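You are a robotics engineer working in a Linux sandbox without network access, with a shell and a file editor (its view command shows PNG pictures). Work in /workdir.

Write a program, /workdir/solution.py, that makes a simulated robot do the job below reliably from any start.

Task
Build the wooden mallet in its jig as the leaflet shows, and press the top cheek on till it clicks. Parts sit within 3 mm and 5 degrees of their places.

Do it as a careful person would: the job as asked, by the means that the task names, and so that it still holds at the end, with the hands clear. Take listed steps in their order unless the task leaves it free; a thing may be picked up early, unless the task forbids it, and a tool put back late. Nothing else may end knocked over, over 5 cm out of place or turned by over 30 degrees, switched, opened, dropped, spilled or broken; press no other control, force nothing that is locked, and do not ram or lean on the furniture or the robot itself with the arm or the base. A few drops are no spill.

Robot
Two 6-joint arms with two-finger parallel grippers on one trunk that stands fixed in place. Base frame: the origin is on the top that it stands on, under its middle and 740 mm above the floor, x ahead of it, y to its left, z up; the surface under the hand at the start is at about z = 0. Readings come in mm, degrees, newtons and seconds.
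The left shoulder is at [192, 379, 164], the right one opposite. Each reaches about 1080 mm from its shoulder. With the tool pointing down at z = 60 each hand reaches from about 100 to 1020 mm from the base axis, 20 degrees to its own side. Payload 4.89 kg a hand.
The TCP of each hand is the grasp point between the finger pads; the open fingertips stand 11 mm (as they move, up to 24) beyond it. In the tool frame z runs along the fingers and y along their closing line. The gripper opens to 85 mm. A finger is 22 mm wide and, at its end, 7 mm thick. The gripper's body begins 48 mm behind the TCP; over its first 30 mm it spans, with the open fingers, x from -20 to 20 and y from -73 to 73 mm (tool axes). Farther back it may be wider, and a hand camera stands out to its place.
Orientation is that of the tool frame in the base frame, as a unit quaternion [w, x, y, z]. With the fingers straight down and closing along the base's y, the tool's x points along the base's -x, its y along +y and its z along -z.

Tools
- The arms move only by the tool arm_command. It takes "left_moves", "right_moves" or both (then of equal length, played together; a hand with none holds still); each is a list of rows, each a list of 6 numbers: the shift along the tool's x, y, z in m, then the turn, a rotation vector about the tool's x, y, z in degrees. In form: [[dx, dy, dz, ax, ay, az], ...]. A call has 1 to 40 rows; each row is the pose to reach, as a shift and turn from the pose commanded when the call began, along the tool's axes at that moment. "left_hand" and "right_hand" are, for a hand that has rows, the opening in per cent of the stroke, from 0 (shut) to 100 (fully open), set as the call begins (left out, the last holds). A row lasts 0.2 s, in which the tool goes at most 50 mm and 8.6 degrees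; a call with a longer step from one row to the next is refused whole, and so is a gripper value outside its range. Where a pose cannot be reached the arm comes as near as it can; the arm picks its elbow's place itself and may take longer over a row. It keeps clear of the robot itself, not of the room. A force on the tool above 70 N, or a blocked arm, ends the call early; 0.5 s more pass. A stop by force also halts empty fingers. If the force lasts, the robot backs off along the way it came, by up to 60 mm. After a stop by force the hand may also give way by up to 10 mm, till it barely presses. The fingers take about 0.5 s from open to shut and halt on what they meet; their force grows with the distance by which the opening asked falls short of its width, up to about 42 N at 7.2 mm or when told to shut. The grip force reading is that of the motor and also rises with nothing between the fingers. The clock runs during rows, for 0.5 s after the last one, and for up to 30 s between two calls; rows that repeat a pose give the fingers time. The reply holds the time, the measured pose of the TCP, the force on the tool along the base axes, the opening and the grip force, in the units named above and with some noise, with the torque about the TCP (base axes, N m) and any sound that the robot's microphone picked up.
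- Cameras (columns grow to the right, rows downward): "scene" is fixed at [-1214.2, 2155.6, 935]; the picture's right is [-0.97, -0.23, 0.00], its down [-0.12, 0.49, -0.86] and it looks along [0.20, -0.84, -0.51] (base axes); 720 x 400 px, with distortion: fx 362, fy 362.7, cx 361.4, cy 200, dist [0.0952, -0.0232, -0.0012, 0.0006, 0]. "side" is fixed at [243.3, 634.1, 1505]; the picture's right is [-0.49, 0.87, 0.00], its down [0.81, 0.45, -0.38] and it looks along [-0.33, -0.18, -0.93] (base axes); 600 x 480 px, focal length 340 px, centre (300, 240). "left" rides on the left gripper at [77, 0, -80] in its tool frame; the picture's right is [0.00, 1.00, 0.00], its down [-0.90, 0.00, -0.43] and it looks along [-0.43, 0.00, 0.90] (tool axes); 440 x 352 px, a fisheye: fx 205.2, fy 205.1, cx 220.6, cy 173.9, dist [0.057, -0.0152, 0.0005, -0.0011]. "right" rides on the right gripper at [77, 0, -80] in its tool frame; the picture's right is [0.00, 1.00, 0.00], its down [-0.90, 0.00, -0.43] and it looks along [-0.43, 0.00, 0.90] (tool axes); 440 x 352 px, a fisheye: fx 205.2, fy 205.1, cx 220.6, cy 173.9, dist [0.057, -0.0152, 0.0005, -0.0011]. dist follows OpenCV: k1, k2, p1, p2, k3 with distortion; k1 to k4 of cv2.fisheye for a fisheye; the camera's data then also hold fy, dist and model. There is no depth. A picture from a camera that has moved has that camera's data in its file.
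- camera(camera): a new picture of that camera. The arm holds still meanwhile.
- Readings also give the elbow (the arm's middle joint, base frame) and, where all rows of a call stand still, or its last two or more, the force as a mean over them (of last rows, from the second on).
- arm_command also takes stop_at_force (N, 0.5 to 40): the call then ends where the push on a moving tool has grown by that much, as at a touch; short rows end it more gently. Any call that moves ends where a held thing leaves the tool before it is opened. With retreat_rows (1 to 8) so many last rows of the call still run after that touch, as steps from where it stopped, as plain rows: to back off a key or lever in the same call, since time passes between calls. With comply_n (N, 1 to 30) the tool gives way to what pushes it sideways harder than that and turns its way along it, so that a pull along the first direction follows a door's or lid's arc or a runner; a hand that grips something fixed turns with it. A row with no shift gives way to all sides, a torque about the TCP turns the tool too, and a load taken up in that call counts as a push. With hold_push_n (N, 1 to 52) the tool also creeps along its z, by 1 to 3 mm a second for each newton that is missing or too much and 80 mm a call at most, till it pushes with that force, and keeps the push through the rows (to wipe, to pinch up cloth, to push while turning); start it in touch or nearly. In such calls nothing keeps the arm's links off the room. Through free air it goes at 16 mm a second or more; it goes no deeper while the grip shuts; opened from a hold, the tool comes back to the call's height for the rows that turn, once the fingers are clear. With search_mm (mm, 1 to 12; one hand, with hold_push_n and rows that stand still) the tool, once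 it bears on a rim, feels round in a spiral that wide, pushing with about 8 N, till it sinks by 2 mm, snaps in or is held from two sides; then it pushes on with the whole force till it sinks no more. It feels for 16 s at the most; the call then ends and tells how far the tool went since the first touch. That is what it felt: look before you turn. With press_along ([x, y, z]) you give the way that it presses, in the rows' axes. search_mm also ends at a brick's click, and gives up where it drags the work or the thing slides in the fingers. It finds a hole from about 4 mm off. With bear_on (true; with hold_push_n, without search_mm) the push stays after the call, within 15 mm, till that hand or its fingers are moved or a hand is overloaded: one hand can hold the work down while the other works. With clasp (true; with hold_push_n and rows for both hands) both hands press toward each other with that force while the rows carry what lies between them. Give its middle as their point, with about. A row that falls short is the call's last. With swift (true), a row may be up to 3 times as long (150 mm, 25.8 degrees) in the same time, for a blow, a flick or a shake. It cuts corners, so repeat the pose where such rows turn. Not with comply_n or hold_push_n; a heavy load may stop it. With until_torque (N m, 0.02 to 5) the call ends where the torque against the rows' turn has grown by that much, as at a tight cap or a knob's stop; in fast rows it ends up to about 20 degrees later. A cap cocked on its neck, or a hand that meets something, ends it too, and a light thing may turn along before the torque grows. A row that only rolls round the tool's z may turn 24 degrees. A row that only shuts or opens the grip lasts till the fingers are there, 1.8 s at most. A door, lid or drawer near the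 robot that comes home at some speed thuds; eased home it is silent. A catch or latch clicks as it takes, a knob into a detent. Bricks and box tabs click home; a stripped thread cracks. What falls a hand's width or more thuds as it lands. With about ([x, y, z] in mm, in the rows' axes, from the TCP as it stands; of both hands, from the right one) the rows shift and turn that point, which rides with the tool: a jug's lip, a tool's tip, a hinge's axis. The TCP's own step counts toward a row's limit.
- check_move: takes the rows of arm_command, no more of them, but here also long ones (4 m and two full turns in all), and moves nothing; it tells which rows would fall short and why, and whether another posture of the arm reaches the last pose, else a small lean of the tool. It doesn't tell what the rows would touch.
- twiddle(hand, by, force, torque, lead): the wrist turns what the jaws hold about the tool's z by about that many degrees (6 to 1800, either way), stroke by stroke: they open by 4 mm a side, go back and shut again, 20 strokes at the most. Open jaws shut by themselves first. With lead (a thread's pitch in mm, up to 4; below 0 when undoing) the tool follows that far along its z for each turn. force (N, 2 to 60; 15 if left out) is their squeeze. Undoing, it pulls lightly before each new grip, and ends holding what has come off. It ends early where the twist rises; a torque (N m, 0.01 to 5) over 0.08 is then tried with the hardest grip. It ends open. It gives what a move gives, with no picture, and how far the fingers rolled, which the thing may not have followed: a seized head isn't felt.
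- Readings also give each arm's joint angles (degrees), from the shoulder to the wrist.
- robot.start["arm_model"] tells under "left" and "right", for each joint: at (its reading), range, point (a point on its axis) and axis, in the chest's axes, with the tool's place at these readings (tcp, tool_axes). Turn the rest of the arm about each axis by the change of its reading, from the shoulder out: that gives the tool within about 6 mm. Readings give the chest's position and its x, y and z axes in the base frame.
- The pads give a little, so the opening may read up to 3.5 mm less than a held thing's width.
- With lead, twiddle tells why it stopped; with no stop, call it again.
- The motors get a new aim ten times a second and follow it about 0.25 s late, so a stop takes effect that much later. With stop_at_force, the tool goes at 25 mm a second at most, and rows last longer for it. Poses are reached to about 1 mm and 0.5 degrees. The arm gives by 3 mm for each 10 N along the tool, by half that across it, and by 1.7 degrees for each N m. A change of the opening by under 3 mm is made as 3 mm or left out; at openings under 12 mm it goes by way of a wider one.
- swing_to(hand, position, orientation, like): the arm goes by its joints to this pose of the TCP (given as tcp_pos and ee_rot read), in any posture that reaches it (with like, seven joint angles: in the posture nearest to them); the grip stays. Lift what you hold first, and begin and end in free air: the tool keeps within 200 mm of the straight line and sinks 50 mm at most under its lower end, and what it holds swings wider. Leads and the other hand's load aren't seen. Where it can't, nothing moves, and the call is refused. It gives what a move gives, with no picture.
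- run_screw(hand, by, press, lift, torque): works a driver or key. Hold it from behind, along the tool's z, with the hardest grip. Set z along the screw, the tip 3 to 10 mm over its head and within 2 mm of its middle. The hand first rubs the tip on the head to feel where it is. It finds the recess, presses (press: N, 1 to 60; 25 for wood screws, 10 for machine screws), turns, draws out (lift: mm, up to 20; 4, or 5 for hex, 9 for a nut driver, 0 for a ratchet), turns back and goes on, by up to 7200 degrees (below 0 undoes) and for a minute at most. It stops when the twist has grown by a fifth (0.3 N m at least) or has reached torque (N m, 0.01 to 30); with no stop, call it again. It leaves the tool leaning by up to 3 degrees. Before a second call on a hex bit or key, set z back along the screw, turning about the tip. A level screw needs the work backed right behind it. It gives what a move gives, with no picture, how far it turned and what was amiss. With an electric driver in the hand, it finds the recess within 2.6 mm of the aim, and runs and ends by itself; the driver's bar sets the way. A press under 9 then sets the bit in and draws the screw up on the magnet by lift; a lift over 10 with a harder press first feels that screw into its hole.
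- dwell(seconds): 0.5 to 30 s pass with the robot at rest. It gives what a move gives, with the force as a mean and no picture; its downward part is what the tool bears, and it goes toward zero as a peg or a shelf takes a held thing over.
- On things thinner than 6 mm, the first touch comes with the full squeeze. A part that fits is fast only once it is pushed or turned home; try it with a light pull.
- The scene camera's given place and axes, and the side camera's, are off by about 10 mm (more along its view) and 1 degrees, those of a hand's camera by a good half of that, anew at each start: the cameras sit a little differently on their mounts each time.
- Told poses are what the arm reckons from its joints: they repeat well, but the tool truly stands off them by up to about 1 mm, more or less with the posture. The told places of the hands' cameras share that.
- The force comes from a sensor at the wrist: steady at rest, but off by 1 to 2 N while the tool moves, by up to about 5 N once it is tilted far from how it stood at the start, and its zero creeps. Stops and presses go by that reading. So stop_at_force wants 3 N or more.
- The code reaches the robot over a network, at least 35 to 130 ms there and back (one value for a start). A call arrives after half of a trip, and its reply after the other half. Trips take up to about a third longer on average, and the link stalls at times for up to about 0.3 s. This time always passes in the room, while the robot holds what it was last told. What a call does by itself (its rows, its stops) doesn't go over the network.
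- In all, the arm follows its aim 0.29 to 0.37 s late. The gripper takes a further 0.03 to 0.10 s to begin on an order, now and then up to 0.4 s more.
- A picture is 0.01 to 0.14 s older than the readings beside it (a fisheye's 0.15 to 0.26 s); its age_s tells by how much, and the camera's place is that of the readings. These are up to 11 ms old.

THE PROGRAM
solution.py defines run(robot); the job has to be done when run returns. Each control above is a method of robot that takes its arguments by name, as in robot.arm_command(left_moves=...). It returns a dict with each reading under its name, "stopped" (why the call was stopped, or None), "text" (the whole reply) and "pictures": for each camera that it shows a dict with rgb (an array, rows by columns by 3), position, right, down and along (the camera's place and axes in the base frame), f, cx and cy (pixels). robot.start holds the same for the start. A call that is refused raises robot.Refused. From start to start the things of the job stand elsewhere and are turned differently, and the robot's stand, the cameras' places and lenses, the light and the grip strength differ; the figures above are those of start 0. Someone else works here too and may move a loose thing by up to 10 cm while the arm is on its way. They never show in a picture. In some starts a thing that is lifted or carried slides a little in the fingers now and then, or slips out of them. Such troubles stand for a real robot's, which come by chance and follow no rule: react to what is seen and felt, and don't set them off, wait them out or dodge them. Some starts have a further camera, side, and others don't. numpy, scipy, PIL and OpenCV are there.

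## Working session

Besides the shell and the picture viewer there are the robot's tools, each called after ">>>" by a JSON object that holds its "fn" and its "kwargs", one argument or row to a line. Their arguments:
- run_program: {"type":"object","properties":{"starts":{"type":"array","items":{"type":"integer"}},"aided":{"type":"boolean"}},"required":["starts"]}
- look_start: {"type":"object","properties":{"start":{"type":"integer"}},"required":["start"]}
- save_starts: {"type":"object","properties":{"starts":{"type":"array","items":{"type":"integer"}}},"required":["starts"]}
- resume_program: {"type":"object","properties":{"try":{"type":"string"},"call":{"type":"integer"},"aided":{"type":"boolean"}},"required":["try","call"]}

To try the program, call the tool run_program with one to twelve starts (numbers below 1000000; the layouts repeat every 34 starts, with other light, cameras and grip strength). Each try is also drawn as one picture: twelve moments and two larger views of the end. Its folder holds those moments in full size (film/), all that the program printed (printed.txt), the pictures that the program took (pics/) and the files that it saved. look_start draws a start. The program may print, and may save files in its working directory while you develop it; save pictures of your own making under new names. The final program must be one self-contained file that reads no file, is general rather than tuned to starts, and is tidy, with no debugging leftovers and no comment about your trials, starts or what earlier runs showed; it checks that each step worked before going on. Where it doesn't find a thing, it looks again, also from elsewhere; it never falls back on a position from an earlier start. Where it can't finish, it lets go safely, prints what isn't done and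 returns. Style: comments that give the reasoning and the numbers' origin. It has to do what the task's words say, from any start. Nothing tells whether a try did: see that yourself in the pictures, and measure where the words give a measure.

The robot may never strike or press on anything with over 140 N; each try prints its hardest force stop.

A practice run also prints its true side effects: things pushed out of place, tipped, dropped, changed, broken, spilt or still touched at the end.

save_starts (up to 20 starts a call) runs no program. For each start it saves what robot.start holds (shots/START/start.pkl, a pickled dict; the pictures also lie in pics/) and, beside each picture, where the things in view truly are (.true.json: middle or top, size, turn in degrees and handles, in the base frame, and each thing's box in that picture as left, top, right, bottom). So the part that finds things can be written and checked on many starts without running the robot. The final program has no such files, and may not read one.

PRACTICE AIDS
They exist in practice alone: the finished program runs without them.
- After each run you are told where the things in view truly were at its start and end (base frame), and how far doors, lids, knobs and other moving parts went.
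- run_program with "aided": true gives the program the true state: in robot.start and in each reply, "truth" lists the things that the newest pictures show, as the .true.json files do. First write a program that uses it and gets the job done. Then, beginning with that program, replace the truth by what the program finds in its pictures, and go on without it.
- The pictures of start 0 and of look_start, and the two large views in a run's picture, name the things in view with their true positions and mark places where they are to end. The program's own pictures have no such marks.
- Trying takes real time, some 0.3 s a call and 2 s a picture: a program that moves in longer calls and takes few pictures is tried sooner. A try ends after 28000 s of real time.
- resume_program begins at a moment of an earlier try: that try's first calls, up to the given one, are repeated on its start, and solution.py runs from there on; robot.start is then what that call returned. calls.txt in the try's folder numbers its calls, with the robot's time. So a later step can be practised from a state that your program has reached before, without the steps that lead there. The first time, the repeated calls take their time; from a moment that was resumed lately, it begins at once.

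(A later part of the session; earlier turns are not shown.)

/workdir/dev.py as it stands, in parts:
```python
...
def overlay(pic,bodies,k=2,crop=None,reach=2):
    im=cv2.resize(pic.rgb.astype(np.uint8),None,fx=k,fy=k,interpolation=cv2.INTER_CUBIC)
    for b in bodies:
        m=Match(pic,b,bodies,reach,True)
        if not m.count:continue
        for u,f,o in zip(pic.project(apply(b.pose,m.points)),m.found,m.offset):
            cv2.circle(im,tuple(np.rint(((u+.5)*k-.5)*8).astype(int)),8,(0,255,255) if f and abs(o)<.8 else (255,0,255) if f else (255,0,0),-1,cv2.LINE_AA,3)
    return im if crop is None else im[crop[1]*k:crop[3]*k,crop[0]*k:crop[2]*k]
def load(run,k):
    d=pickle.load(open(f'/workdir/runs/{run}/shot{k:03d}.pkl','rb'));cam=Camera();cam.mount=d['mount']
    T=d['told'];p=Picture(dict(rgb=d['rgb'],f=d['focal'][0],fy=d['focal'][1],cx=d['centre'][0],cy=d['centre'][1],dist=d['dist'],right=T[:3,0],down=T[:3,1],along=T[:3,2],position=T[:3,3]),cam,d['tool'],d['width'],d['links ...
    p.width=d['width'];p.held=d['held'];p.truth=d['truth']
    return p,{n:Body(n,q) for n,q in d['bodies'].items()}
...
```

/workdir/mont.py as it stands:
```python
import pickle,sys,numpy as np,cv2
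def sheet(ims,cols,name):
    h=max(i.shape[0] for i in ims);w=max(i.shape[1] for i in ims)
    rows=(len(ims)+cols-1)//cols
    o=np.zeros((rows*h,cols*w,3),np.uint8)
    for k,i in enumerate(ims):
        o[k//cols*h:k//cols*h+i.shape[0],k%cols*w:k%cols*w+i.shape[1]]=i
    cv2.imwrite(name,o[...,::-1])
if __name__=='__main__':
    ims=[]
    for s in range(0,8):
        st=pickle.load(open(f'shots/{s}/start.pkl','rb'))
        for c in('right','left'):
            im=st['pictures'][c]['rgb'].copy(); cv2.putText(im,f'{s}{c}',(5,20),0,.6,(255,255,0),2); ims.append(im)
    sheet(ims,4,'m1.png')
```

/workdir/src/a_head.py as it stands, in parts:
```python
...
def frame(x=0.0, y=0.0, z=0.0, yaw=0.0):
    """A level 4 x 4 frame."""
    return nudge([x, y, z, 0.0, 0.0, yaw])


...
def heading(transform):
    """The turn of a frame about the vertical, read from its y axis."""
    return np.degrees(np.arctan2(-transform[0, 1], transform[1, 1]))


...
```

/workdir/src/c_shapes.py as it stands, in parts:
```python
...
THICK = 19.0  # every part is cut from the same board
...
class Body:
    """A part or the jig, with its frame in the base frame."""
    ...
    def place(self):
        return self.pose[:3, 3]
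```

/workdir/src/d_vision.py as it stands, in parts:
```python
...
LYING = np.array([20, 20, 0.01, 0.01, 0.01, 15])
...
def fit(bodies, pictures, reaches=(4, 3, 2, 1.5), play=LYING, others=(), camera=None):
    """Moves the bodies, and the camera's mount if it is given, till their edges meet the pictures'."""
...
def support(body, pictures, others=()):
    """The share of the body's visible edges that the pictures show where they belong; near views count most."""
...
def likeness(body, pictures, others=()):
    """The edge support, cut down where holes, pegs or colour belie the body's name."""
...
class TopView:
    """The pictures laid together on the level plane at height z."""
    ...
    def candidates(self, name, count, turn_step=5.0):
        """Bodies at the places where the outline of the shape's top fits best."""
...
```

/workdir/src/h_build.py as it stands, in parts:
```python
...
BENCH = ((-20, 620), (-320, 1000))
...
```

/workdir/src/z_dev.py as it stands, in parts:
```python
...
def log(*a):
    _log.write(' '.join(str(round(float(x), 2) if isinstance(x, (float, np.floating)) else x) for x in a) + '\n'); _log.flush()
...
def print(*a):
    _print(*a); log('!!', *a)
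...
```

>>> {"fn": "run_program", "kwargs": {
  "starts": [1,2,3,10],
  "aided": true
}}

```text
start 1: the program ran to its end; ended at 257 s after 144 calls; force stops 0; side effects: none; picture: runs/010_start1/film.png
truly, at the start (base frame, mm): pegged mallet cheek middle [237.0, 599.0, 25.0], turned -119.0 degrees; mallet core block middle [362.0, 707.0, 10.0], turned 86.0 degrees; mallet core block middle [391.0, 183.0, 10.0], turned -105.0 degrees; mallet handle middle [403.0, 415.0, 9.0], turned -79.0 degrees; smooth mallet cheek middle [242.0, 107.0, 10.0], turned 39.0 degrees; new sanding sleeve middle [260.0, -25.0, 38.0], turned -90.0 degrees; drum washer middle [290.0, -345.0, 149.0], turned -90.0 degrees; sander leaflet middle [599.0, -345.0, 133.0], turned -90.0 degrees; worn sanding sleeve middle [290.0, -345.0, 106.0], turned -90.0 degrees
truly, at the end (base frame, mm): pegged mallet cheek middle [273.0, 465.0, 37.0], turned -90.0 degrees; mallet core block middle [312.0, 466.0, 41.0], turned -90.0 degrees; mallet handle middle [272.0, 353.0, 40.0], turned -90.0 degrees; smooth mallet cheek middle [273.0, 465.0, 60.0], turned 90.0 degrees; spindle knob middle [290.0, -345.0, 166.0], turned -90.0 degrees; drum washer middle [290.0, -345.0, 149.0], turned -90.0 degrees; mallet leaflet middle [609.0, 438.0, 133.0], turned -98.0 degrees; worn sanding sleeve middle [290.0, -345.0, 106.0], turned -90.0 degrees; sander leaflet middle [599.0, -345.0, 133.0], turned -90.0 degrees; spindle sanding machine middle [291.0, -345.0, 85.0], turned -90.0 degrees

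start 2: the program ran to its end; ended at 309 s after 181 calls; force stops 0; side effects: none; picture: runs/010_start2/film.png
truly, at the start (base frame, mm): pegged mallet cheek middle [192.0, 716.0, 25.0], turned -94.0 degrees; mallet core block middle [424.0, 719.0, 10.0], turned -140.0 degrees; mallet core block middle [263.0, 217.0, 10.0], turned -64.0 degrees; mallet handle middle [403.0, 451.0, 9.0], turned -89.0 degrees; smooth mallet cheek middle [104.0, 203.0, 10.0], turned 169.0 degrees; new sanding sleeve middle [260.0, 75.0, 38.0], turned -90.0 degrees; mallet leaflet middle [563.0, 407.0, 133.0], turned -83.0 degrees; spindle knob middle [290.0, -245.0, 166.0], turned -90.0 degrees; drum washer middle [290.0, -245.0, 149.0], turned -90.0 degrees; worn sanding sleeve middle [290.0, -245.0, 106.0], turned -90.0 degrees; spindle sanding machine middle [291.0, -245.0, 85.0], turned -90.0 degrees; sander leaflet middle [599.0, -245.0, 133.0], turned -90.0 degrees
truly, at the end (base frame, mm): pegged mallet cheek middle [271.0, 565.0, 37.0], turned -90.0 degrees; mallet core block middle [311.0, 565.0, 41.0], turned -90.0 degrees; mallet core block middle [232.0, 565.0, 41.0], turned -90.0 degrees; mallet handle middle [273.0, 452.0, 40.0], turned -90.0 degrees; smooth mallet cheek middle [104.0, 203.0, 10.0], turned 169.0 degrees; mallet leaflet middle [563.0, 407.0, 133.0], turned -83.0 degrees; new sanding sleeve middle [260.0, 75.0, 38.0], turned -90.0 degrees
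far block: the arm did not get to its goal (stopped in row 5 (left hand): the held thing left the tool; the commanded pose is now the measured one)
near block: it did not come up
top cheek: there is no clear way
top cheek: there is no clear way
top cheek: there is no clear way
top cheek: there is no clear way
top cheek: there is no clear way
top cheek: there is no clear way
top cheek: there is no clear way
top cheek: there is no clear way
top cheek: there is no clear way
top cheek: there is no clear way
Not done: the top cheek would not go in

start 3: the program crashed; ended at 338 s after 168 calls; force stops 0; side effects: none; picture: runs/010_start3/film.png
truly, at the start (base frame, mm): pegged mallet cheek middle [176.0, 697.0, 25.0], turned -111.0 degrees; mallet core block middle [454.0, 608.0, 10.0], turned -1.0 degrees; mallet core block middle [400.0, 80.0, 10.0], turned -118.0 degrees; mallet handle middle [410.0, 372.0, 9.0], turned -102.0 degrees; smooth mallet cheek middle [244.0, 93.0, 10.0], turned -100.0 degrees; new sanding sleeve middle [260.0, -25.0, 38.0], turned -90.0 degrees; mallet leaflet middle [624.0, 443.0, 133.0], turned -93.0 degrees
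truly, at the end (base frame, mm): pegged mallet cheek middle [272.0, 465.0, 37.0], turned -90.0 degrees; mallet core block middle [310.0, 465.0, 41.0], turned -90.0 degrees; mallet core block middle [233.0, 465.0, 41.0], turned -90.0 degrees; mallet handle middle [410.0, 372.0, 9.0], turned -102.0 degrees; smooth mallet cheek middle [244.0, 93.0, 10.0], turned -100.0 degrees; spindle knob middle [290.0, -345.0, 166.0], turned -90.0 degrees; drum washer middle [290.0, -345.0, 149.0], turned -90.0 degrees; worn sanding sleeve middle [290.0, -345.0, 106.0], turned -90.0 degrees; sander leaflet middle [599.0, -345.0, 133.0], turned -90.0 degrees; spindle sanding machine middle [291.0, -345.0, 85.0], turned -90.0 degrees; mallet leaflet middle [624.0, 443.0, 133.0], turned -93.0 degrees
pegged cheek: it does not go in
far block: it did not come up
Traceback (most recent call last):
  File "solution.py", line 1320, in run
    builder.build()
    ~~~~~~~~~~~~~^^
  File "solution.py", line 1087, in build
    self.build_in(name)
    ~~~~~~~~~~~~~^^^^^^
  File "solution.py", line 1097, in build_in
    self.search(name)
    ~~~~~~~~~~~^^^^^^
  File "solution.py", line 1069, in search
    if name in self.recognise(pictures, BENCH):
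               ~~~~~~~~~~~~~~^^^^^^^^^^^^^^^^^
  File "solution.py", line 1042, in recognise
    top, known, trials = TopView(pictures, THICK, area, 2), self.others(*names), []
                         ~~~~~~~^^^^^^^^^^^^^^^^^^^^^^^^^^
  File "solution.py", line 539, in __init__
    red, _, blue = (sum(rgb * weight[..., None] for rgb, weight in self.layers)).transpose(2, 0, 1)
                   ^^^^^^^^^^^^^^^^^^^^^^^^^^^^^^^^^^^^^^^^^^^^^^^^^^^^^^^^^^^^^^^^^^^^^^^
AttributeError: 'int' object has no attribute 'transpose'

start 10: the program ran to its end; ended at 364 s after 197 calls; force stops 0; side effects: mallet low is still touched; picture: runs/010_start10/film.png
truly, at the start (base frame, mm): pegged mallet cheek middle [127.0, 694.0, 25.0], turned -118.0 degrees; mallet core block middle [282.0, 721.0, 10.0], turned 77.0 degrees; mallet core block middle [363.0, 216.0, 10.0], turned -117.0 degrees; mallet handle middle [398.0, 467.0, 9.0], turned -84.0 degrees; smooth mallet cheek middle [102.0, 252.0, 10.0], turned 132.0 degrees; mallet leaflet middle [584.0, 475.0, 133.0], turned -96.0 degrees; spindle knob middle [290.0, -245.0, 166.0], turned -90.0 degrees; new sanding sleeve middle [260.0, 75.0, 38.0], turned -90.0 degrees; drum washer middle [290.0, -245.0, 149.0], turned -90.0 degrees; sander leaflet middle [599.0, -245.0, 133.0], turned -90.0 degrees; worn sanding sleeve middle [290.0, -245.0, 106.0], turned -90.0 degrees; spindle sanding machine middle [291.0, -245.0, 85.0], turned -90.0 degrees
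truly, at the end (base frame, mm): pegged mallet cheek middle [272.0, 565.0, 37.0], turned -90.0 degrees; mallet core block middle [282.0, 721.0, 10.0], turned 77.0 degrees; mallet core block middle [363.0, 216.0, 10.0], turned -117.0 degrees; mallet handle middle [398.0, 467.0, 9.0], turned -84.0 degrees; smooth mallet cheek middle [102.0, 252.0, 10.0], turned 132.0 degrees; spindle knob middle [290.0, -245.0, 166.0], turned -90.0 degrees; drum washer middle [290.0, -245.0, 149.0], turned -90.0 degrees; mallet leaflet middle [584.0, 475.0, 133.0], turned -96.0 degrees; worn sanding sleeve middle [290.0, -245.0, 106.0], turned -90.0 degrees; sander leaflet middle [599.0, -245.0, 133.0], turned -90.0 degrees; spindle sanding machine middle [291.0, -245.0, 85.0], turned -90.0 degrees
pegged cheek: the arm did not get to its goal (None)
pegged cheek: it is not where it was
pegged cheek: it does not go in
pegged cheek: it does not go in
pegged cheek: it does not go in
pegged cheek: there is no clear way
pegged cheek: there is no clear way
pegged cheek: there is no clear way
pegged cheek: there is no clear way
Not done: the pegged cheek would not go in
```

```bash
cd /workdir && cat > lg.sh <<'E'
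#!/bin/bash
# lg.sh run [from] [to]
sed -E 's/ +/ /g; s/\[ /[/g; s/ \]/]/g; s/\.0*([] ])/\1/g' /workdir/runs/$1/log.txt | sed -n "${2:-1},${3:-999}p" | cut -c1-${W:-170}
E
chmod +x lg.sh; ./lg.sh 010_start2 7 62
```

```text
[6][7][8][9][10]calibrated 0.88 [272.08 565.37 -0] -0.01 [1.34 0.53 -4.61 -0.34 0.68 0.33]
pegged cheek direct [3.41 0 25.17 -0 15] 72.0
[11] mark jig 0.88 [272.16 565.55 -0] -0.01
[12] over 0.89 [-1.02 1.02 -0 -0 -0 0.08]
 gripped 0.1 [0.9 -0.8 0.6] [0.15 0 0.54 -0.11 0.05]
[13] hold True [0.71 0.88] [-0.19 -0.01 -0.88 0 -0.22 0] 58.1 true [-0.83 -0.29 0.5] tilt 0
[14] hold False [0.42 0.28] [-4.16 0 3.03 -0 -0.61 -0] 58.1 true [-0.32 -0.78 0.01] tilt 0
[15] hold False [0.45 0.16] [-1.53 0.01 4.65 -0 13.98 -0] 58.1 true [-0.52 -0.18 0.1] tilt 0
 down [0.06 -0.19 -0] [0.32 0.01]
[16] placed 0.64 [-0.02 -0.67 -0 0 -0 0.44]
far block direct [-1.19 0 25.17 -0 15] 72.0
[17] mark pegged cheek 0.69 [272.17 565.24 12] -0.1
[18] over 0.68 [-0.96 0.17 0 -0 -0 -0.29]
 gripped 0.1 [-0.3 -0.9 0.8] [0.31 0.24 0.13 0.13 -0.2]
[19] hold True [0.91 0.42] [3.22 -0 -4.96 0 12.58 -0] 58.1 true [0.1 -0.66 0.5] tilt 0
 > 105.1 stopped in row 5 (left hand): the held thing left the tool; the commanded pose is now the measured one
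!! far block: the arm did not get to its goal (stopped in row 5 (left hand): the held thing left the tool; the commanded pose is now the measured one)
[20][21] far block 0.72 [476.81 743.69 0] -65.56
far block direct [-1.19 0 25.17 -0 15] 72.0
[22] mark pegged cheek 0.71 [272.37 564.92 12] 0.3
[23] over 0.69 [-0.16 0.66 0 -0 -0 -0.18]
 gripped 0.1 [-0.1 -0.4 1.3] [0.14 -0.5 -0.17 -0.16 -0.08]
[24] hold True [0.93 0.42] [3.07 0 -4.63 0 12.91 -0] 58.1 true [0.49 0 0.5] tilt 0
[25] hold False [0.77 0.78] [0.32 0.01 -0.39 -0 -0.44 -0] 58.1 true [0.03 0.03 -0.2] tilt 0
[26] hold False [0.77 0.4] [3.19 -0 -5.52 -0 12.52 0] 58.1 true [-0.2 -0.27 0.11] tilt 0
 down [0.15 0.1 0.3] [-0.14 0.01]
[27] placed 0.85 [0.08 0.06 0 -0 -0 -0.43]
near block direct [8.01 0 25.17 -0 15] 72.0
[28] mark pegged cheek 0.72 [272.56 565.52 12] 0.26
[29] over 0.73 [-0.68 0.2 0 -0 -0 0.13]
 gripped 0.1 [0.6 0.1 1] [-0.21 0.26 0.33 -0.02 0.08]
[30] hold True [0.64 0.38] [3.25 -0 -3.54 -0 11.85 0] 58.1 true [0.35 0.62 0.51] tilt 180
 > 165.7 stopped in row 5 (left hand): the held thing left the tool; the commanded pose is now the measured one
!! near block: it did not come up
[31][32] top cheek 0.88 [105.38 202.8 0] -100.57
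 near block 0.81 [260.14 209.86 0] 23.98
near block direct [8.01 0 25.17 -0 15] 72.0
[33] mark pegged cheek 0.68 [272.65 565.28 12] 0.44
[34] over 0.74 [-0.36 -0.23 0 -0 -0 0.01]
 gripped 0.1 [-0.1 -0.1 0.2] [0.17 0.24 0.13 0 -0.06]
[35] hold True [0.95 0.39] [3.71 -0 -3.35 -0 11.96 0] 58.1 true [-0.23 0.2 0.5] tilt 180
[36] hold False [0.72 0.25] [3.53 -0 -2.9 -0 12.45 0] 58.1 true [0.03 -0.06 -0.21] tilt 180
[37] hold False [0.88 0.38] [3.66 -0 -3.37 -0 11.73 0] 58.1 true [-0.07 -0.16 -0.41] tilt 180
 down [0.08 0.6 -0.06] [-0.03 0.23]
[38] placed 0.9 [0.01 0.64 0 -0 -0 0.34]
handle direct [0 7.47 29.35 90 25] 42.05
[39][40] mark far block 0.8 [317.65 565.54 31] 0.18
 mark near block 0.8 [227.72 565.23 31] 0.81
[41] over 0.88 [-0.22 0.81 0 -0 -0 -0.13]
 gripped 0.65 [1.1 0.6 0.1] [0.37 0.65 0.26 0.08 0.07]
[42] hold True [0.92 0.95] [-0 1.2 0.12 -0.38 -0 -0] 28.7 true [0.21 -0.39 -0.5] tilt 0
[43] hold False [0.35 0.45] [0 1.58 3.83 -0.7 0 -0] 28.7 true [-0.11 -0.24 0.42] tilt 0
[44] hold False [0.4 0.66] [0.04 -1.27 -1.09 1.77 0 0.01] 28.7 true [-0.29 -1.89 -4.05] tilt 1
 down [0.53 0.3 2.67] [-0.13 -1.64]
 > 257.8 the left tool went since the first touch: [-0.7, 0.4, -2]
 searched [-0.47 0.5 0.47] [-1.4 3 7.3]
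```

```bash
cd /workdir && ./lg.sh 010_start3 7 70; echo ======; ./lg.sh 010_start10 7 36
```

```text
[6][7][8][9] near block 0.93 [394.99 82.65 -0] -28.11
 far block 0.88 [453.73 613.78 0] 88.94
 pegged cheek 0.88 [176.58 696.89 -0] -20.65
 top cheek 0.83 [243.51 92.75 -0] 170.64
[10][11][12][13][14]calibrated 0.91 [271.9 465.13 -0] -0.01 [0.59 3.57 0.73 0.15 -0.08 0.31]
pegged cheek direct [3.41 0 25.17 -0 15] 72.0
[15] mark jig 0.88 [271.84 465.18 -0] -0.03
[16] over 0.87 [-0.13 0.36 -0 0 -0 0.06]
 gripped 0.1 [0.6 0.1 0.6] [0.52 -0.48 0.34 -0.09 -0.05]
[17] hold True [0.71 0.86] [0.24 0.01 -0.76 -0 -0.69 -0] 58.1 true [-0.79 0.42 0.51] tilt 0
[18] hold False [0.45 0.29] [-2.94 -0.01 0.15 0 -0.16 0] 58.1 true [-0.02 0.06 -6.49] tilt 0
[19] hold False [0.27 0.27] [-8.76 -0.01 2.09 0 14.79 0] 58.1 true [-0.12 -0.36 -6.09] tilt 0
 down [0.49 0.45 6.09] [0.04 0.11]
 > 126.1 the left tool went since the first touch: [-0.6, -1.0, -0.1]
 > 126.1 stopped in row 2 (left hand): it sank and bears again, or is held from two sides; the commanded pose is now the measured one
 searched [-0.01 -0.85 5.99] [0.7 1.5 0.1]
 down [0.19 -0.75 5.79]
[20] hold False [0.41 0.26] [-2.16 0.01 0.28 -0 -0.79 -0] 58.1 true [-0.32 0.15 -8.3] tilt 0
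[21] hold False [0.27 0.3] [-9.35 -0 1.17 -0 16.61 -0] 58.1 true [0.48 -0.18 -8.49] tilt 0
 down [-0.01 0.15 8.1] [-0.07 0.11]
 > 148.7 the left tool went since the first touch: [-0.3, 0.5, -1.7]
 > 148.7 stopped in row 2 (left hand): it sank and bears again, or is held from two sides; the commanded pose is now the measured one
 searched [-0.51 0.65 6.4] [0.9 -1.7 4.1]
 down [-0.51 0.65 6.3]
[22] hold False [0.22 0.28] [-2.17 -0.02 0.12 0 0.08 0] 58.1 true [-0.22 -0.24 -5.69] tilt 2
[23] hold False [0.17 0.33] [-8.72 0.01 1.79 -0 15.1 -0] 58.1 true [-0.22 -0.24 -5.49] tilt 2
 down [-7.32 -0.6 8.08] [0.27 15.66]
 > 175.9 the left tool went since the first touch: [-0.7, 0.6, -2]
 searched [-7.92 0.4 5.58] [2.6 -1 5.9]
 down [-7.82 0.4 5.48]
!! pegged cheek: it does not go in
[24] hold False [0.08 0.85] [9.65 0.02 -3.3 -0 -15.91 -0] 58.1 true [2.47 -0.1 -3.36] tilt 16
pegged cheek direct [3.41 0 25.17 -0 15] 72.0
[25] mark jig 0.88 [271.83 465.09 -0] -0.02
[26] over 0.86 [7.56 2.2 -0 -0 -0 0.12]
pegged cheek direct [3.41 0 25.17 -0 15] 72.0
[27] mark jig 0.86 [271.87 464.98 -0] -0.03
[28] over 0.88 [-0.15 0.06 -0 -0 -0 0.06]
 gripped 0.1 [0.3 0.5 -0.1] [0.28 -0.58 0.44 -0.17 0.17]
[29] hold True [0.81 0.87] [0.17 -0.01 -0.62 -0 -0.37 0] 58.1 true [-0.4 0.22 0.51] tilt 0
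[30] hold False [0.51 0.31] [-2.26 0 1.9 0 -0.11 -0] 58.1 true [0.2 -0.08 0.41] tilt 0
[31] hold False [0.51 0.17] [-0.94 -0 4.2 0 11.63 0] 58.1 true [0.2 -0.28 0.41] tilt 0
 down [0.13 0 -0.01] [0.05 -0]
[32] placed 0.62 [-0.13 -0.17 -0 0 -0 0.09]
far block direct [-1.19 0 25.17 -0 15] 72.0
[33] mark pegged cheek 0.69 [271.64 464.72 12] 0.02
[34] over 0.82 [0.02 -0.35 0 -0 -0 0.24]
 gripped 0.1 [0.7 -0.2 0.7] [-0.47 0.09 0.63 -0.16 -0.29]
[35] hold True [0.94 0.98] [0.04 0 0.49 0 -0.6 -0] 58.1 true [0.1 -0.4 0.49] tilt 0
 > 241.3 stopped in row 5 (left hand): the held thing left the tool; the commanded pose is now the measured one
!! far block: it did not come up
[36][37] far block 0.89 [454.01 615.14 0] 88.97
far block direct [-1.19 0 25.17 -0 15] 72.0
[38] mark pegged cheek 0.7 [271.7 464.82 12] 0.04
[39] over 0.85 [0.33 -0.14 0 -0 -0 0.05]
 gripped 0.1 [0.5 -0.1 0.6] [-0.33 0.12 0.03 0.31 -0.21]
[40] hold True [0.97 0.98] [-0.04 0 0.24 0 -0.2 0] 58.1 true [0.43 -0.13 0.5] tilt 0
[41] hold False [0.76 0.43] [2.99 -0 -4.52 0 12.26 -0] 58.1 true [0.4 -0.14 -0.2] tilt 0
[42] hold False [0.71 0.43] [3.26 -0 -5.66 0 10.42 -0] 58.1 true [0.2 -0.09 0.21] tilt 0
 down [0.51 0.13 -0.1] [-0.21 0.02]
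[43] placed 0.9 [0.23 -0.1 0 -0 -0 -0.4]
near block direct [9.21 0 25.56 -0 20] 72.0
[44] mark pegged cheek 0.77 [271.93 464.84 12] -0.02
[45] over 0.94 [0.04 0.23 0 -0 -0 0]
======
[6][7][8][9][10]calibrated 0.87 [271.66 565.8 0] -0.02 [-3.05 -0.6 7.56 0.3 0.06 -0.88]
pegged cheek direct [-3.41 0 25.17 180 15] 72.0
[11] mark jig 0.92 [271.62 565.84 0] -0.07
[12] over 0.89 [2.21 1.04 -0 -0 -0 -0.01]
 gripped 0 [-0.4 -0.2 0.9] [0.4 0.2 -0.07 -0.05 -0.06]
[13] hold True [0.63 0.8] [0.03 -0.03 -1.32 0 0.23 -0] 58 true [-0.6 -0.22 0.5] tilt 0
[14] hold False [0.27 0.35] [0.41 0 13.93 -0 1.51 -0] 58 true [-0.5 0.48 -3.1] tilt 0
[15] hold False [0.1 0.19] [1.27 -0 10.46 0 5.01 0] 58 true [-1.27 0.09 -16.2] tilt 2
 down [-1.28 -0.27 29.44] [0.17 -5.36]
 > 90.8 the left tool went since the first touch: [-0.7, -0.6, -0.5]
 > 90.8 stopped in row 2 (left hand): it sank and bears again, or is held from two sides; the commanded pose is now the measured one
 searched [-1.68 -0.97 26.04] [-0.6 -0.6 1.6]
 down [-1.58 -1.07 25.94]
!! pegged cheek: the arm did not get to its goal (None)
[16] hold False [0.09 0.09] [1.09 -0 0.56 0 -3.81 -0] 58 true [-0.72 -0.05 -23.65] tilt 0
pegged cheek direct [-3.41 0 25.17 180 15] 72.0
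[17] mark jig 0.91 [271.42 565.73 0] -0.06
[18] over 0.02 [12.25 11.14 0 -0 0 15.89]
!! pegged cheek: it is not where it was
[19][20] pegged cheek 0.91 [167.64 724.27 -0] 39.21
 far block 0.85 [275.08 722.78 0] 166.68
pegged cheek direct [3.41 0 25.17 -0 15] 72.0
[21] mark jig 0.91 [271.55 565.89 0] -0.07
[22] over 0.83 [0.17 0.15 -0 -0 0 -0.16]
 gripped 0 [-1.6 0.1 0.4] [0.26 -0.34 0.84 0.18 -0.14]
[23] hold True [0.67 0.82] [0.01 -0.04 -1.11 0 -0.34 0] 58 true [-0.06 -0.47 0.51] tilt 0
[24] hold False [0.33 0.25] [-4.38 0 -4.51 -0 -0.77 -0] 58 true [0.62 -0.6 -6.3] tilt 0
[25] hold False [0.27 0.19] [2.74 0 10.3 0 -0.89 -0] 58 true [0.72 -0.69 -6.6] tilt 0
 down [-0.49 -0.38 6.1] [-0.14 0.07]
 > 164.7 the left tool went since the first touch: [0.0, -0.2, -2.9]
```

```bash
cd /workdir && python3 - <<'E'
from dev import *
ims=[]
for r,ks in (('010_start3',(17,18,19,41)),('010_start10',(13,14,24,25)),('010_start2',(19,42,43,44))):
    for i in ks:
        p,B=load(r,i);im=p.rgb.astype(np.uint8)[0:330,55:385].copy();cv2.putText(im,f'{r[9:]}:{i}',(5,20),0,.6,(255,255,0),2);ims.append(im)
sheet(ims,4,'m1.png')
E
```

```text
(no output)
```

View /workdir/m1.png

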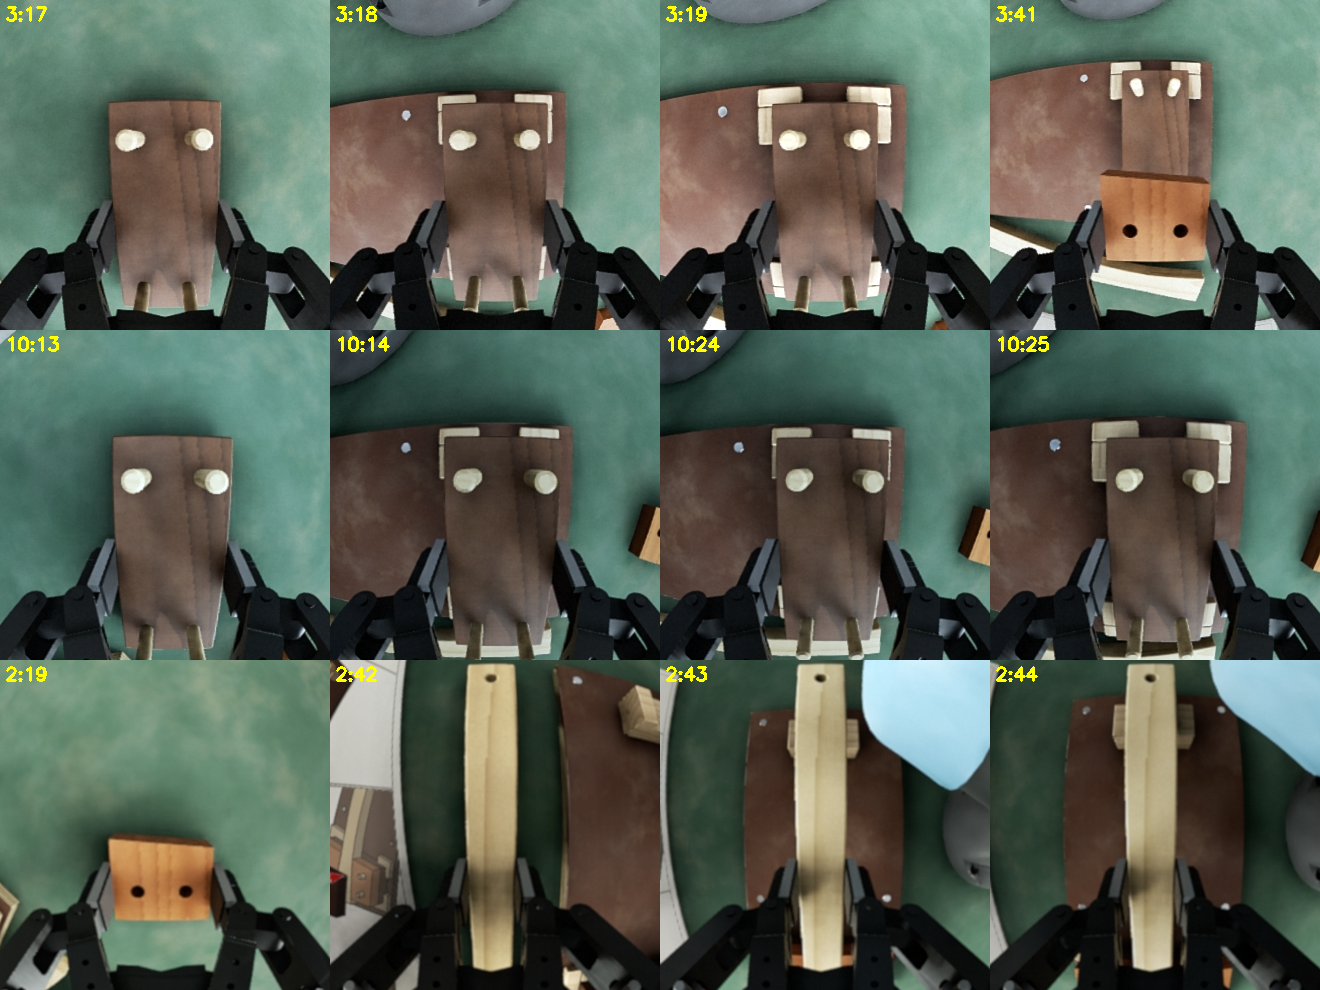

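```bash
cd /workdir && python3 - <<'E'
from dev import *
ims=[]
for r,i,n,c in (('010_start2',18,'far block',(170,170,280,270)),('010_start2',19,'far block',(160,165,280,275)),('010_start2',43,'handle',(165,0,275,110)),('010_start2',43,'handle',(165,100,275,210)),('010_start2',42,'handle',(165,100,275,210)),('010_start3',38,'pegged cheek',(160,70,280,180))):
    p,B=load(r,i)
    if i==18: fit([B[n]],[p])
    ims.append(overlay(p,[B[n]],4,c))
sheet(ims,3,'m1.png')
E
```

```text
(no output)
```

View /workdir/m1.png

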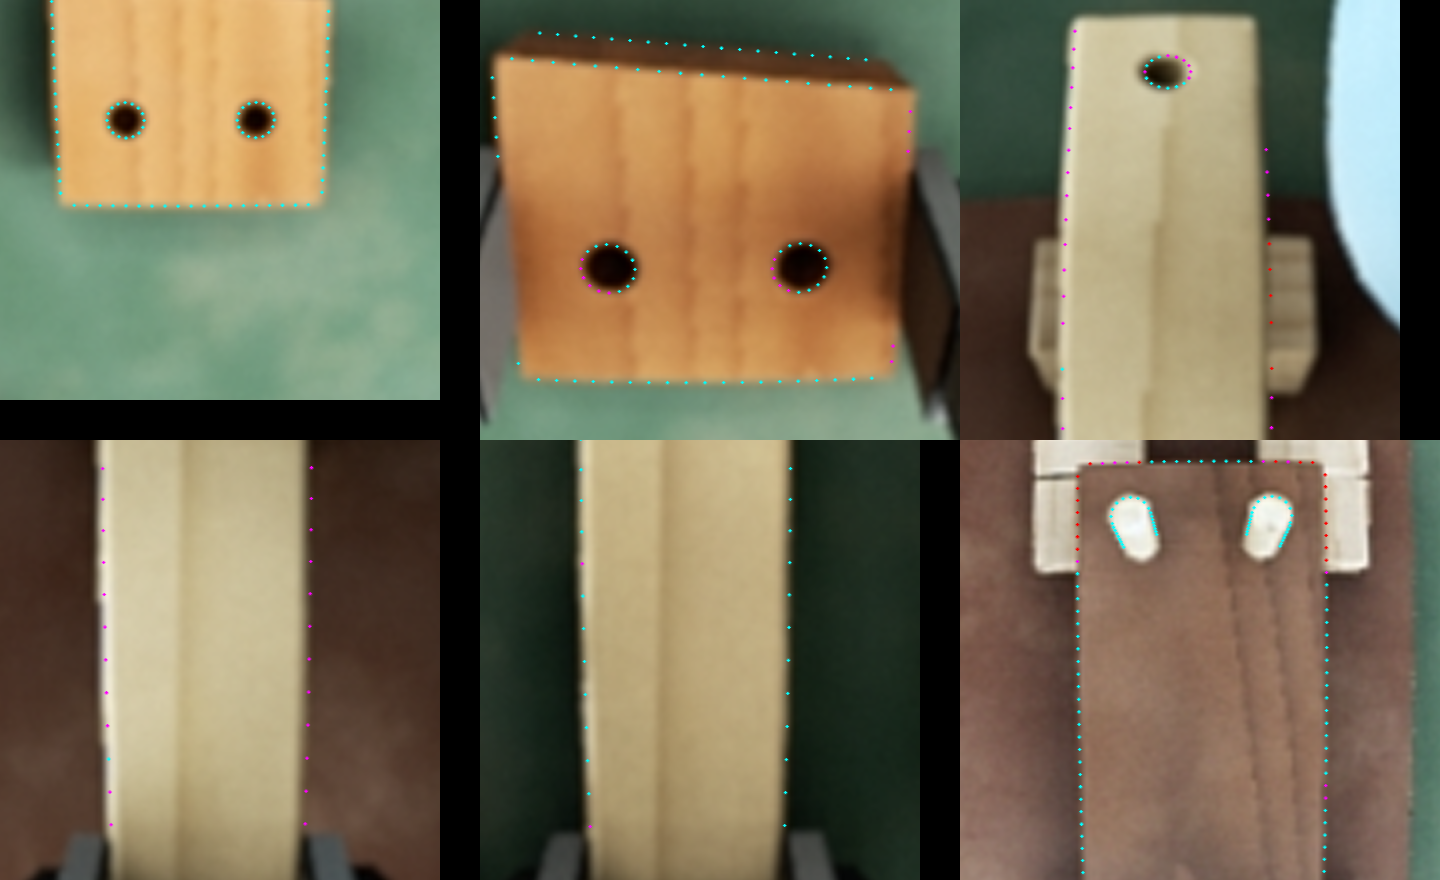

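```bash
cd /workdir && ./lg.sh 010_start2 63 72; echo ====; ./lg.sh 010_start3 70 84; echo ====;  ./lg.sh 010_start10 37 70 | grep -v hold; echo ===; ./lg.sh 010_start1 | grep -E 'down|search|press|touch|placed|>'
```

```text
 down [-0.27 0.5 0.27]
[45] placed 0.93 [0.13 0.03 0 -0 -0 0.08]
top cheek relay right [-1.77 0 24.34 180 8] 72 [120 200 0] -80.0
[46][47] no way [337.7 319.1 244.4 -35.15 25.15] [196.24 337.94 244.02 199.89 25]
 no way [337.7 319.1 244.4 -35.15 25.15] [225.68 299.42 244.02 234.89 25]
 no way [337.7 319.1 244.4 -35.15 25.15] [220.55 292.12 311.43 234.89 25]
 no way [337.7 319.1 244.4 -35.15 25.15] [212.85 281.16 412.55 234.89 25]
 no way [337.7 319.1 244.4 -35.15 25.15] [202.58 266.56 547.39 234.89 25]
[48][49]calibrated 0.94 [272.22 565.39 -0] -0.07 [2.1 -2.55 9.66 -0.07 -0.23 -0.3]
 no way [349 359.1 67.3 -5.04 39.92] [105.7 204.53 84.34 79.43 8]
====
[45] over 0.94 [0.04 0.23 0 -0 -0 0]
 gripped 0.1 [0.5 0.5 0.4] [-0.06 0.2 -0.16 -0.01 -0.23]
[46] hold True [0.91 0.44] [1.36 -0 -2.26 -0 9.1 0] 58.1 true [-0.26 -0.36 0.5] tilt 180
[47] hold False [0.18 0.63] [-3.61 0 1.39 -0 4.84 -0] 58.1 true [0.39 0.24 -5.1] tilt 176
[48] hold False [0.47 0.89] [3.96 0.03 -5.65 -0 -7.88 -0] 58.1 true [2.61 0.44 -5.23] tilt 173
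 down [-0.12 0.67 22.75] [-0.02 -6.94]
 > 331 the left tool went since the first touch: [1.2, -0.8, -22.6]
 > 331 stopped in row 2 (left hand): it sank and bears again, or is held from two sides; the commanded pose is now the measured one
 searched [1.48 -0.03 -0.95] [0.8 0.2 1.4]
 down [1.58 -0.03 -1.05]
[49] placed 0.9 [-0.15 -0.37 0 0 -0 0.17]
 no way [235.2 465.1 117.4 -0.1 17.72] [400 800 330 30 25]
 no way [235.2 465.1 117.4 -0.1 17.72] [486 550 330 0 25]
 no way [235.2 465.1 117.4 -0.1 17.72] [610 580 330 -120 0]
 no way [235.2 465.1 117.4 -0.1 17.72] [486 300 330 0 25]
====
 searched [-0.09 -0.48 3.3] [1.4 -3.8 5.7]
 down [-0.09 -0.48 3.1]
 down [-0.37 -0.05 18.22] [0.05 0.49]
 > 180.8 the left tool went since the first touch: [-1.2, -0.2, -3.8]
 > 180.8 stopped in row 2 (left hand): it sank and bears again, or is held from two sides; the commanded pose is now the measured one
 searched [-1.77 -0.35 14.42] [-0.1 0 -0.3]
 down [-1.77 -0.35 14.42]
 down [-0.86 0.06 17.09] [-0.17 0.15]
 > 196.9 the left tool went since the first touch: [0.0, -1.0, -3.5]
 > 196.9 stopped in row 2 (left hand): it sank and bears again, or is held from two sides; the commanded pose is now the measured one
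 searched [-0.86 -1.04 13.59] [-1.3 0.1 2.2]
 down [-0.86 -1.04 13.39]
!! pegged cheek: it does not go in
pegged cheek direct [3.41 0 25.17 -0 15] 72.0
[31] mark jig 0.9 [271.71 565.75 0] -0.08
[32] over 0.83 [1.07 -0.28 -0 -0 0 -0.09]
 gripped 0 [-0.8 0.2 1.6] [-0.32 0.04 0.44 0.06 -0.21]
 down [0.12 -0.11 18.24] [0.1 0.2]
 > 235.9 the left tool went since the first touch: [-0.9, -1.4, 0.1]
 > 235.9 stopped in row 2 (left hand): it sank and bears again, or is held from two sides; the commanded pose is now the measured one
 searched [-0.68 -1.41 18.24] [-1 1.8 0.8]
 down [-0.58 -1.31 17.84]
 down [-9.62 -0.33 8.04] [0.05 14.94]
 > 249.4 the left tool went since the first touch: [-0.9, -1.4, 0.2]
===
 down [0.58 0.19 -0.32] [0.13 -0.26]
[16] placed 0.63 [0.03 0.31 -0 0 0 0.13]
 down [0.34 0.07 -0.1] [0.28 0]
[22] placed 0.92 [0.37 0.24 0 -0 -0 0.06]
 down [0.45 0.2 28.48] [-0.31 -0.1]
 > 162.7 the left tool went since the first touch: [-1.5, -1.9, 0.2]
 > 162.7 stopped in row 2 (left hand): it sank and bears again, or is held from two sides; the commanded pose is now the measured one
 searched [-1.05 -1.8 -0.02] [1 1.3 -0.2]
 down [-0.95 -1.6 -0.22]
[28] placed 0.94 [-1.53 -1.87 0 0 -0 -0.35]
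 down [-0.21 -0.1 -0.19] [-0.19 0.15]
[35] placed 0.94 [-0.21 0.27 0 -0 -0 -0.17]
 > 233.5 heard: snap
 down [0.25 0.25 0.4] [-0.14 -0.16]
[41] placed 0.49 [0.51 0.13 0 -0 -0 -0.14]
touch [-0.1 -0 -0.32 -0.23 0.06] [0.1 -0.3 1.2]
press 20 [0.3 0.2 -0.52 -0.34 0.06] [-4.3 -3 19.5]
press 35 [0.6 0.7 -0.72 -0.34 0.06] [-8.7 -5.2 35]
press 50 [0.6 0.7 -0.92 -0.36 0.06] [-12.3 -5.2 50.4]
```

```bash
cd /workdir && ./lg.sh 010_start1 | grep -E 'mark|hold|over' | sed -n 6,16p; python3 - <<'E'
from dev import *
P=[load('010_start3',k) for k in range(10)];pics=[p for p,_ in P];m=load('010_start3',9)[0].camera
for p in pics:p.camera=m
jig=P[-1][1]['jig']
top=TopView(pics[:6],THICK,BENCH,2)
for b in top.candidates('handle',6):
    a=b.place.copy(),heading(b.pose);fit([b],pics[:6],(5,3,2,1.5),others=[jig]);print(a,b.place,heading(b.pose),support(b,pics[:6],[jig]),likeness(b,pics[:6],[jig]))
b=Body('handle',frame(410,372,0,-12));fit([b],pics[:6],(5,3,2,1.5),others=[jig]);print(b.place,support(b,pics[:6],[jig]),likeness(b,pics[:6],[jig]))
ims=[overlay(pics[3],[b],2,(80,40,360,200))]
p,B=load('010_start1',23);c=B['pegged cheek'];print(c.place);fit([c],[p],(3,2,1.5),LYING/10,[B['jig'],B['far block']]);print(c.place)
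ims.append(overlay(p,[c],3,(130,100,317,300)))
p,B=load('010_start2',18);c=B['far block'];fit([c],[p],(8,5,3,2,1.5));print(support(c,[p]),likeness(c,[p]))
ims.append(overlay(p,[c],5,(170,140,280,230)))
sheet(ims,3,'m1.png')
E
```

```text
[17] mark pegged cheek 0.69 [272.34 465.25 12] 0.06
[18] over 0.78 [0.01 -0.39 0 0 0 0.11]
[19] hold True [0.78 0.78] [-0.02 -0 0.13 0 -0.48 0] 58.1 true [0.11 -0.07 0.5] tilt 0
[20] hold False [0.85 0.89] [0.28 -0.01 -0.11 0 -0.15 -0] 58.1 true [0.15 0.13 -0.21] tilt 0
[21] hold False [0.78 0.37] [4.91 -0 -5.56 0 9.87 -0] 58.1 true [0.22 0.7 -0.1] tilt 0
[23] mark pegged cheek 0.74 [272.73 465.62 12] -0.03
[24] over 0.91 [0.13 -0.39 0 0 -0 -0.13]
[25] hold True [0.72 0.41] [2.05 -0 -2.66 -0 11.03 0] 58.1 true [-0.29 -0.18 0.51] tilt 180
[26] hold False [0.54 0.37] [2.65 0 -4.31 -0 8.19 0] 58.1 true [0.14 -0.19 0.61] tilt 180
[27] hold False [0.67 0.39] [2.66 0 -3.99 -0 8.57 0] 58.1 true [-0.06 -0.46 -0.19] tilt 180
[29][30] mark far block 0.81 [316.28 464.47 31] 0.18
(array([209.79, 356.  ,   0.  ]), np.float64(-0.0)) [209.62 355.34  -0.  ] 0.5296512533902884 0.4631148244650537 0.1852459297860215
(array([210.21, 358.  ,   0.  ]), np.float64(180.0)) [209.21 354.03  -0.  ] 178.94226247356568 0.50852255889883 0.50852255889883
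(array([547.79, 508.  ,   0.  ]), np.float64(-0.0)) [548.46 507.7   -0.  ] -0.9154550019561252 0.3760984823257827 0.15043939293031308
(array([544.21, 507.98,   0.  ]), np.float64(175.0)) [548.98 508.18  -0.  ] 176.27128096151642 0.351704128438324 0.1406816513753296
(array([210.21, 286.  ,   0.  ]), np.float64(180.0)) [208.83 288.24  -0.  ] 178.6248058201301 0.42283281138449463 0.33826624910759573
(array([342.21, 354.  ,   0.  ]), np.float64(180.0)) [340.66 356.18   0.  ] -178.9086445880632 0.19144466126467466 0.15315572901173974
[410.1  372.07  -0.  ] 0.9196471839011583 0.9196471839011583
[272.28 465.17  12.  ]
[272.73 465.62  12.  ]
0.6813494196198385 0.6813494196198385
```

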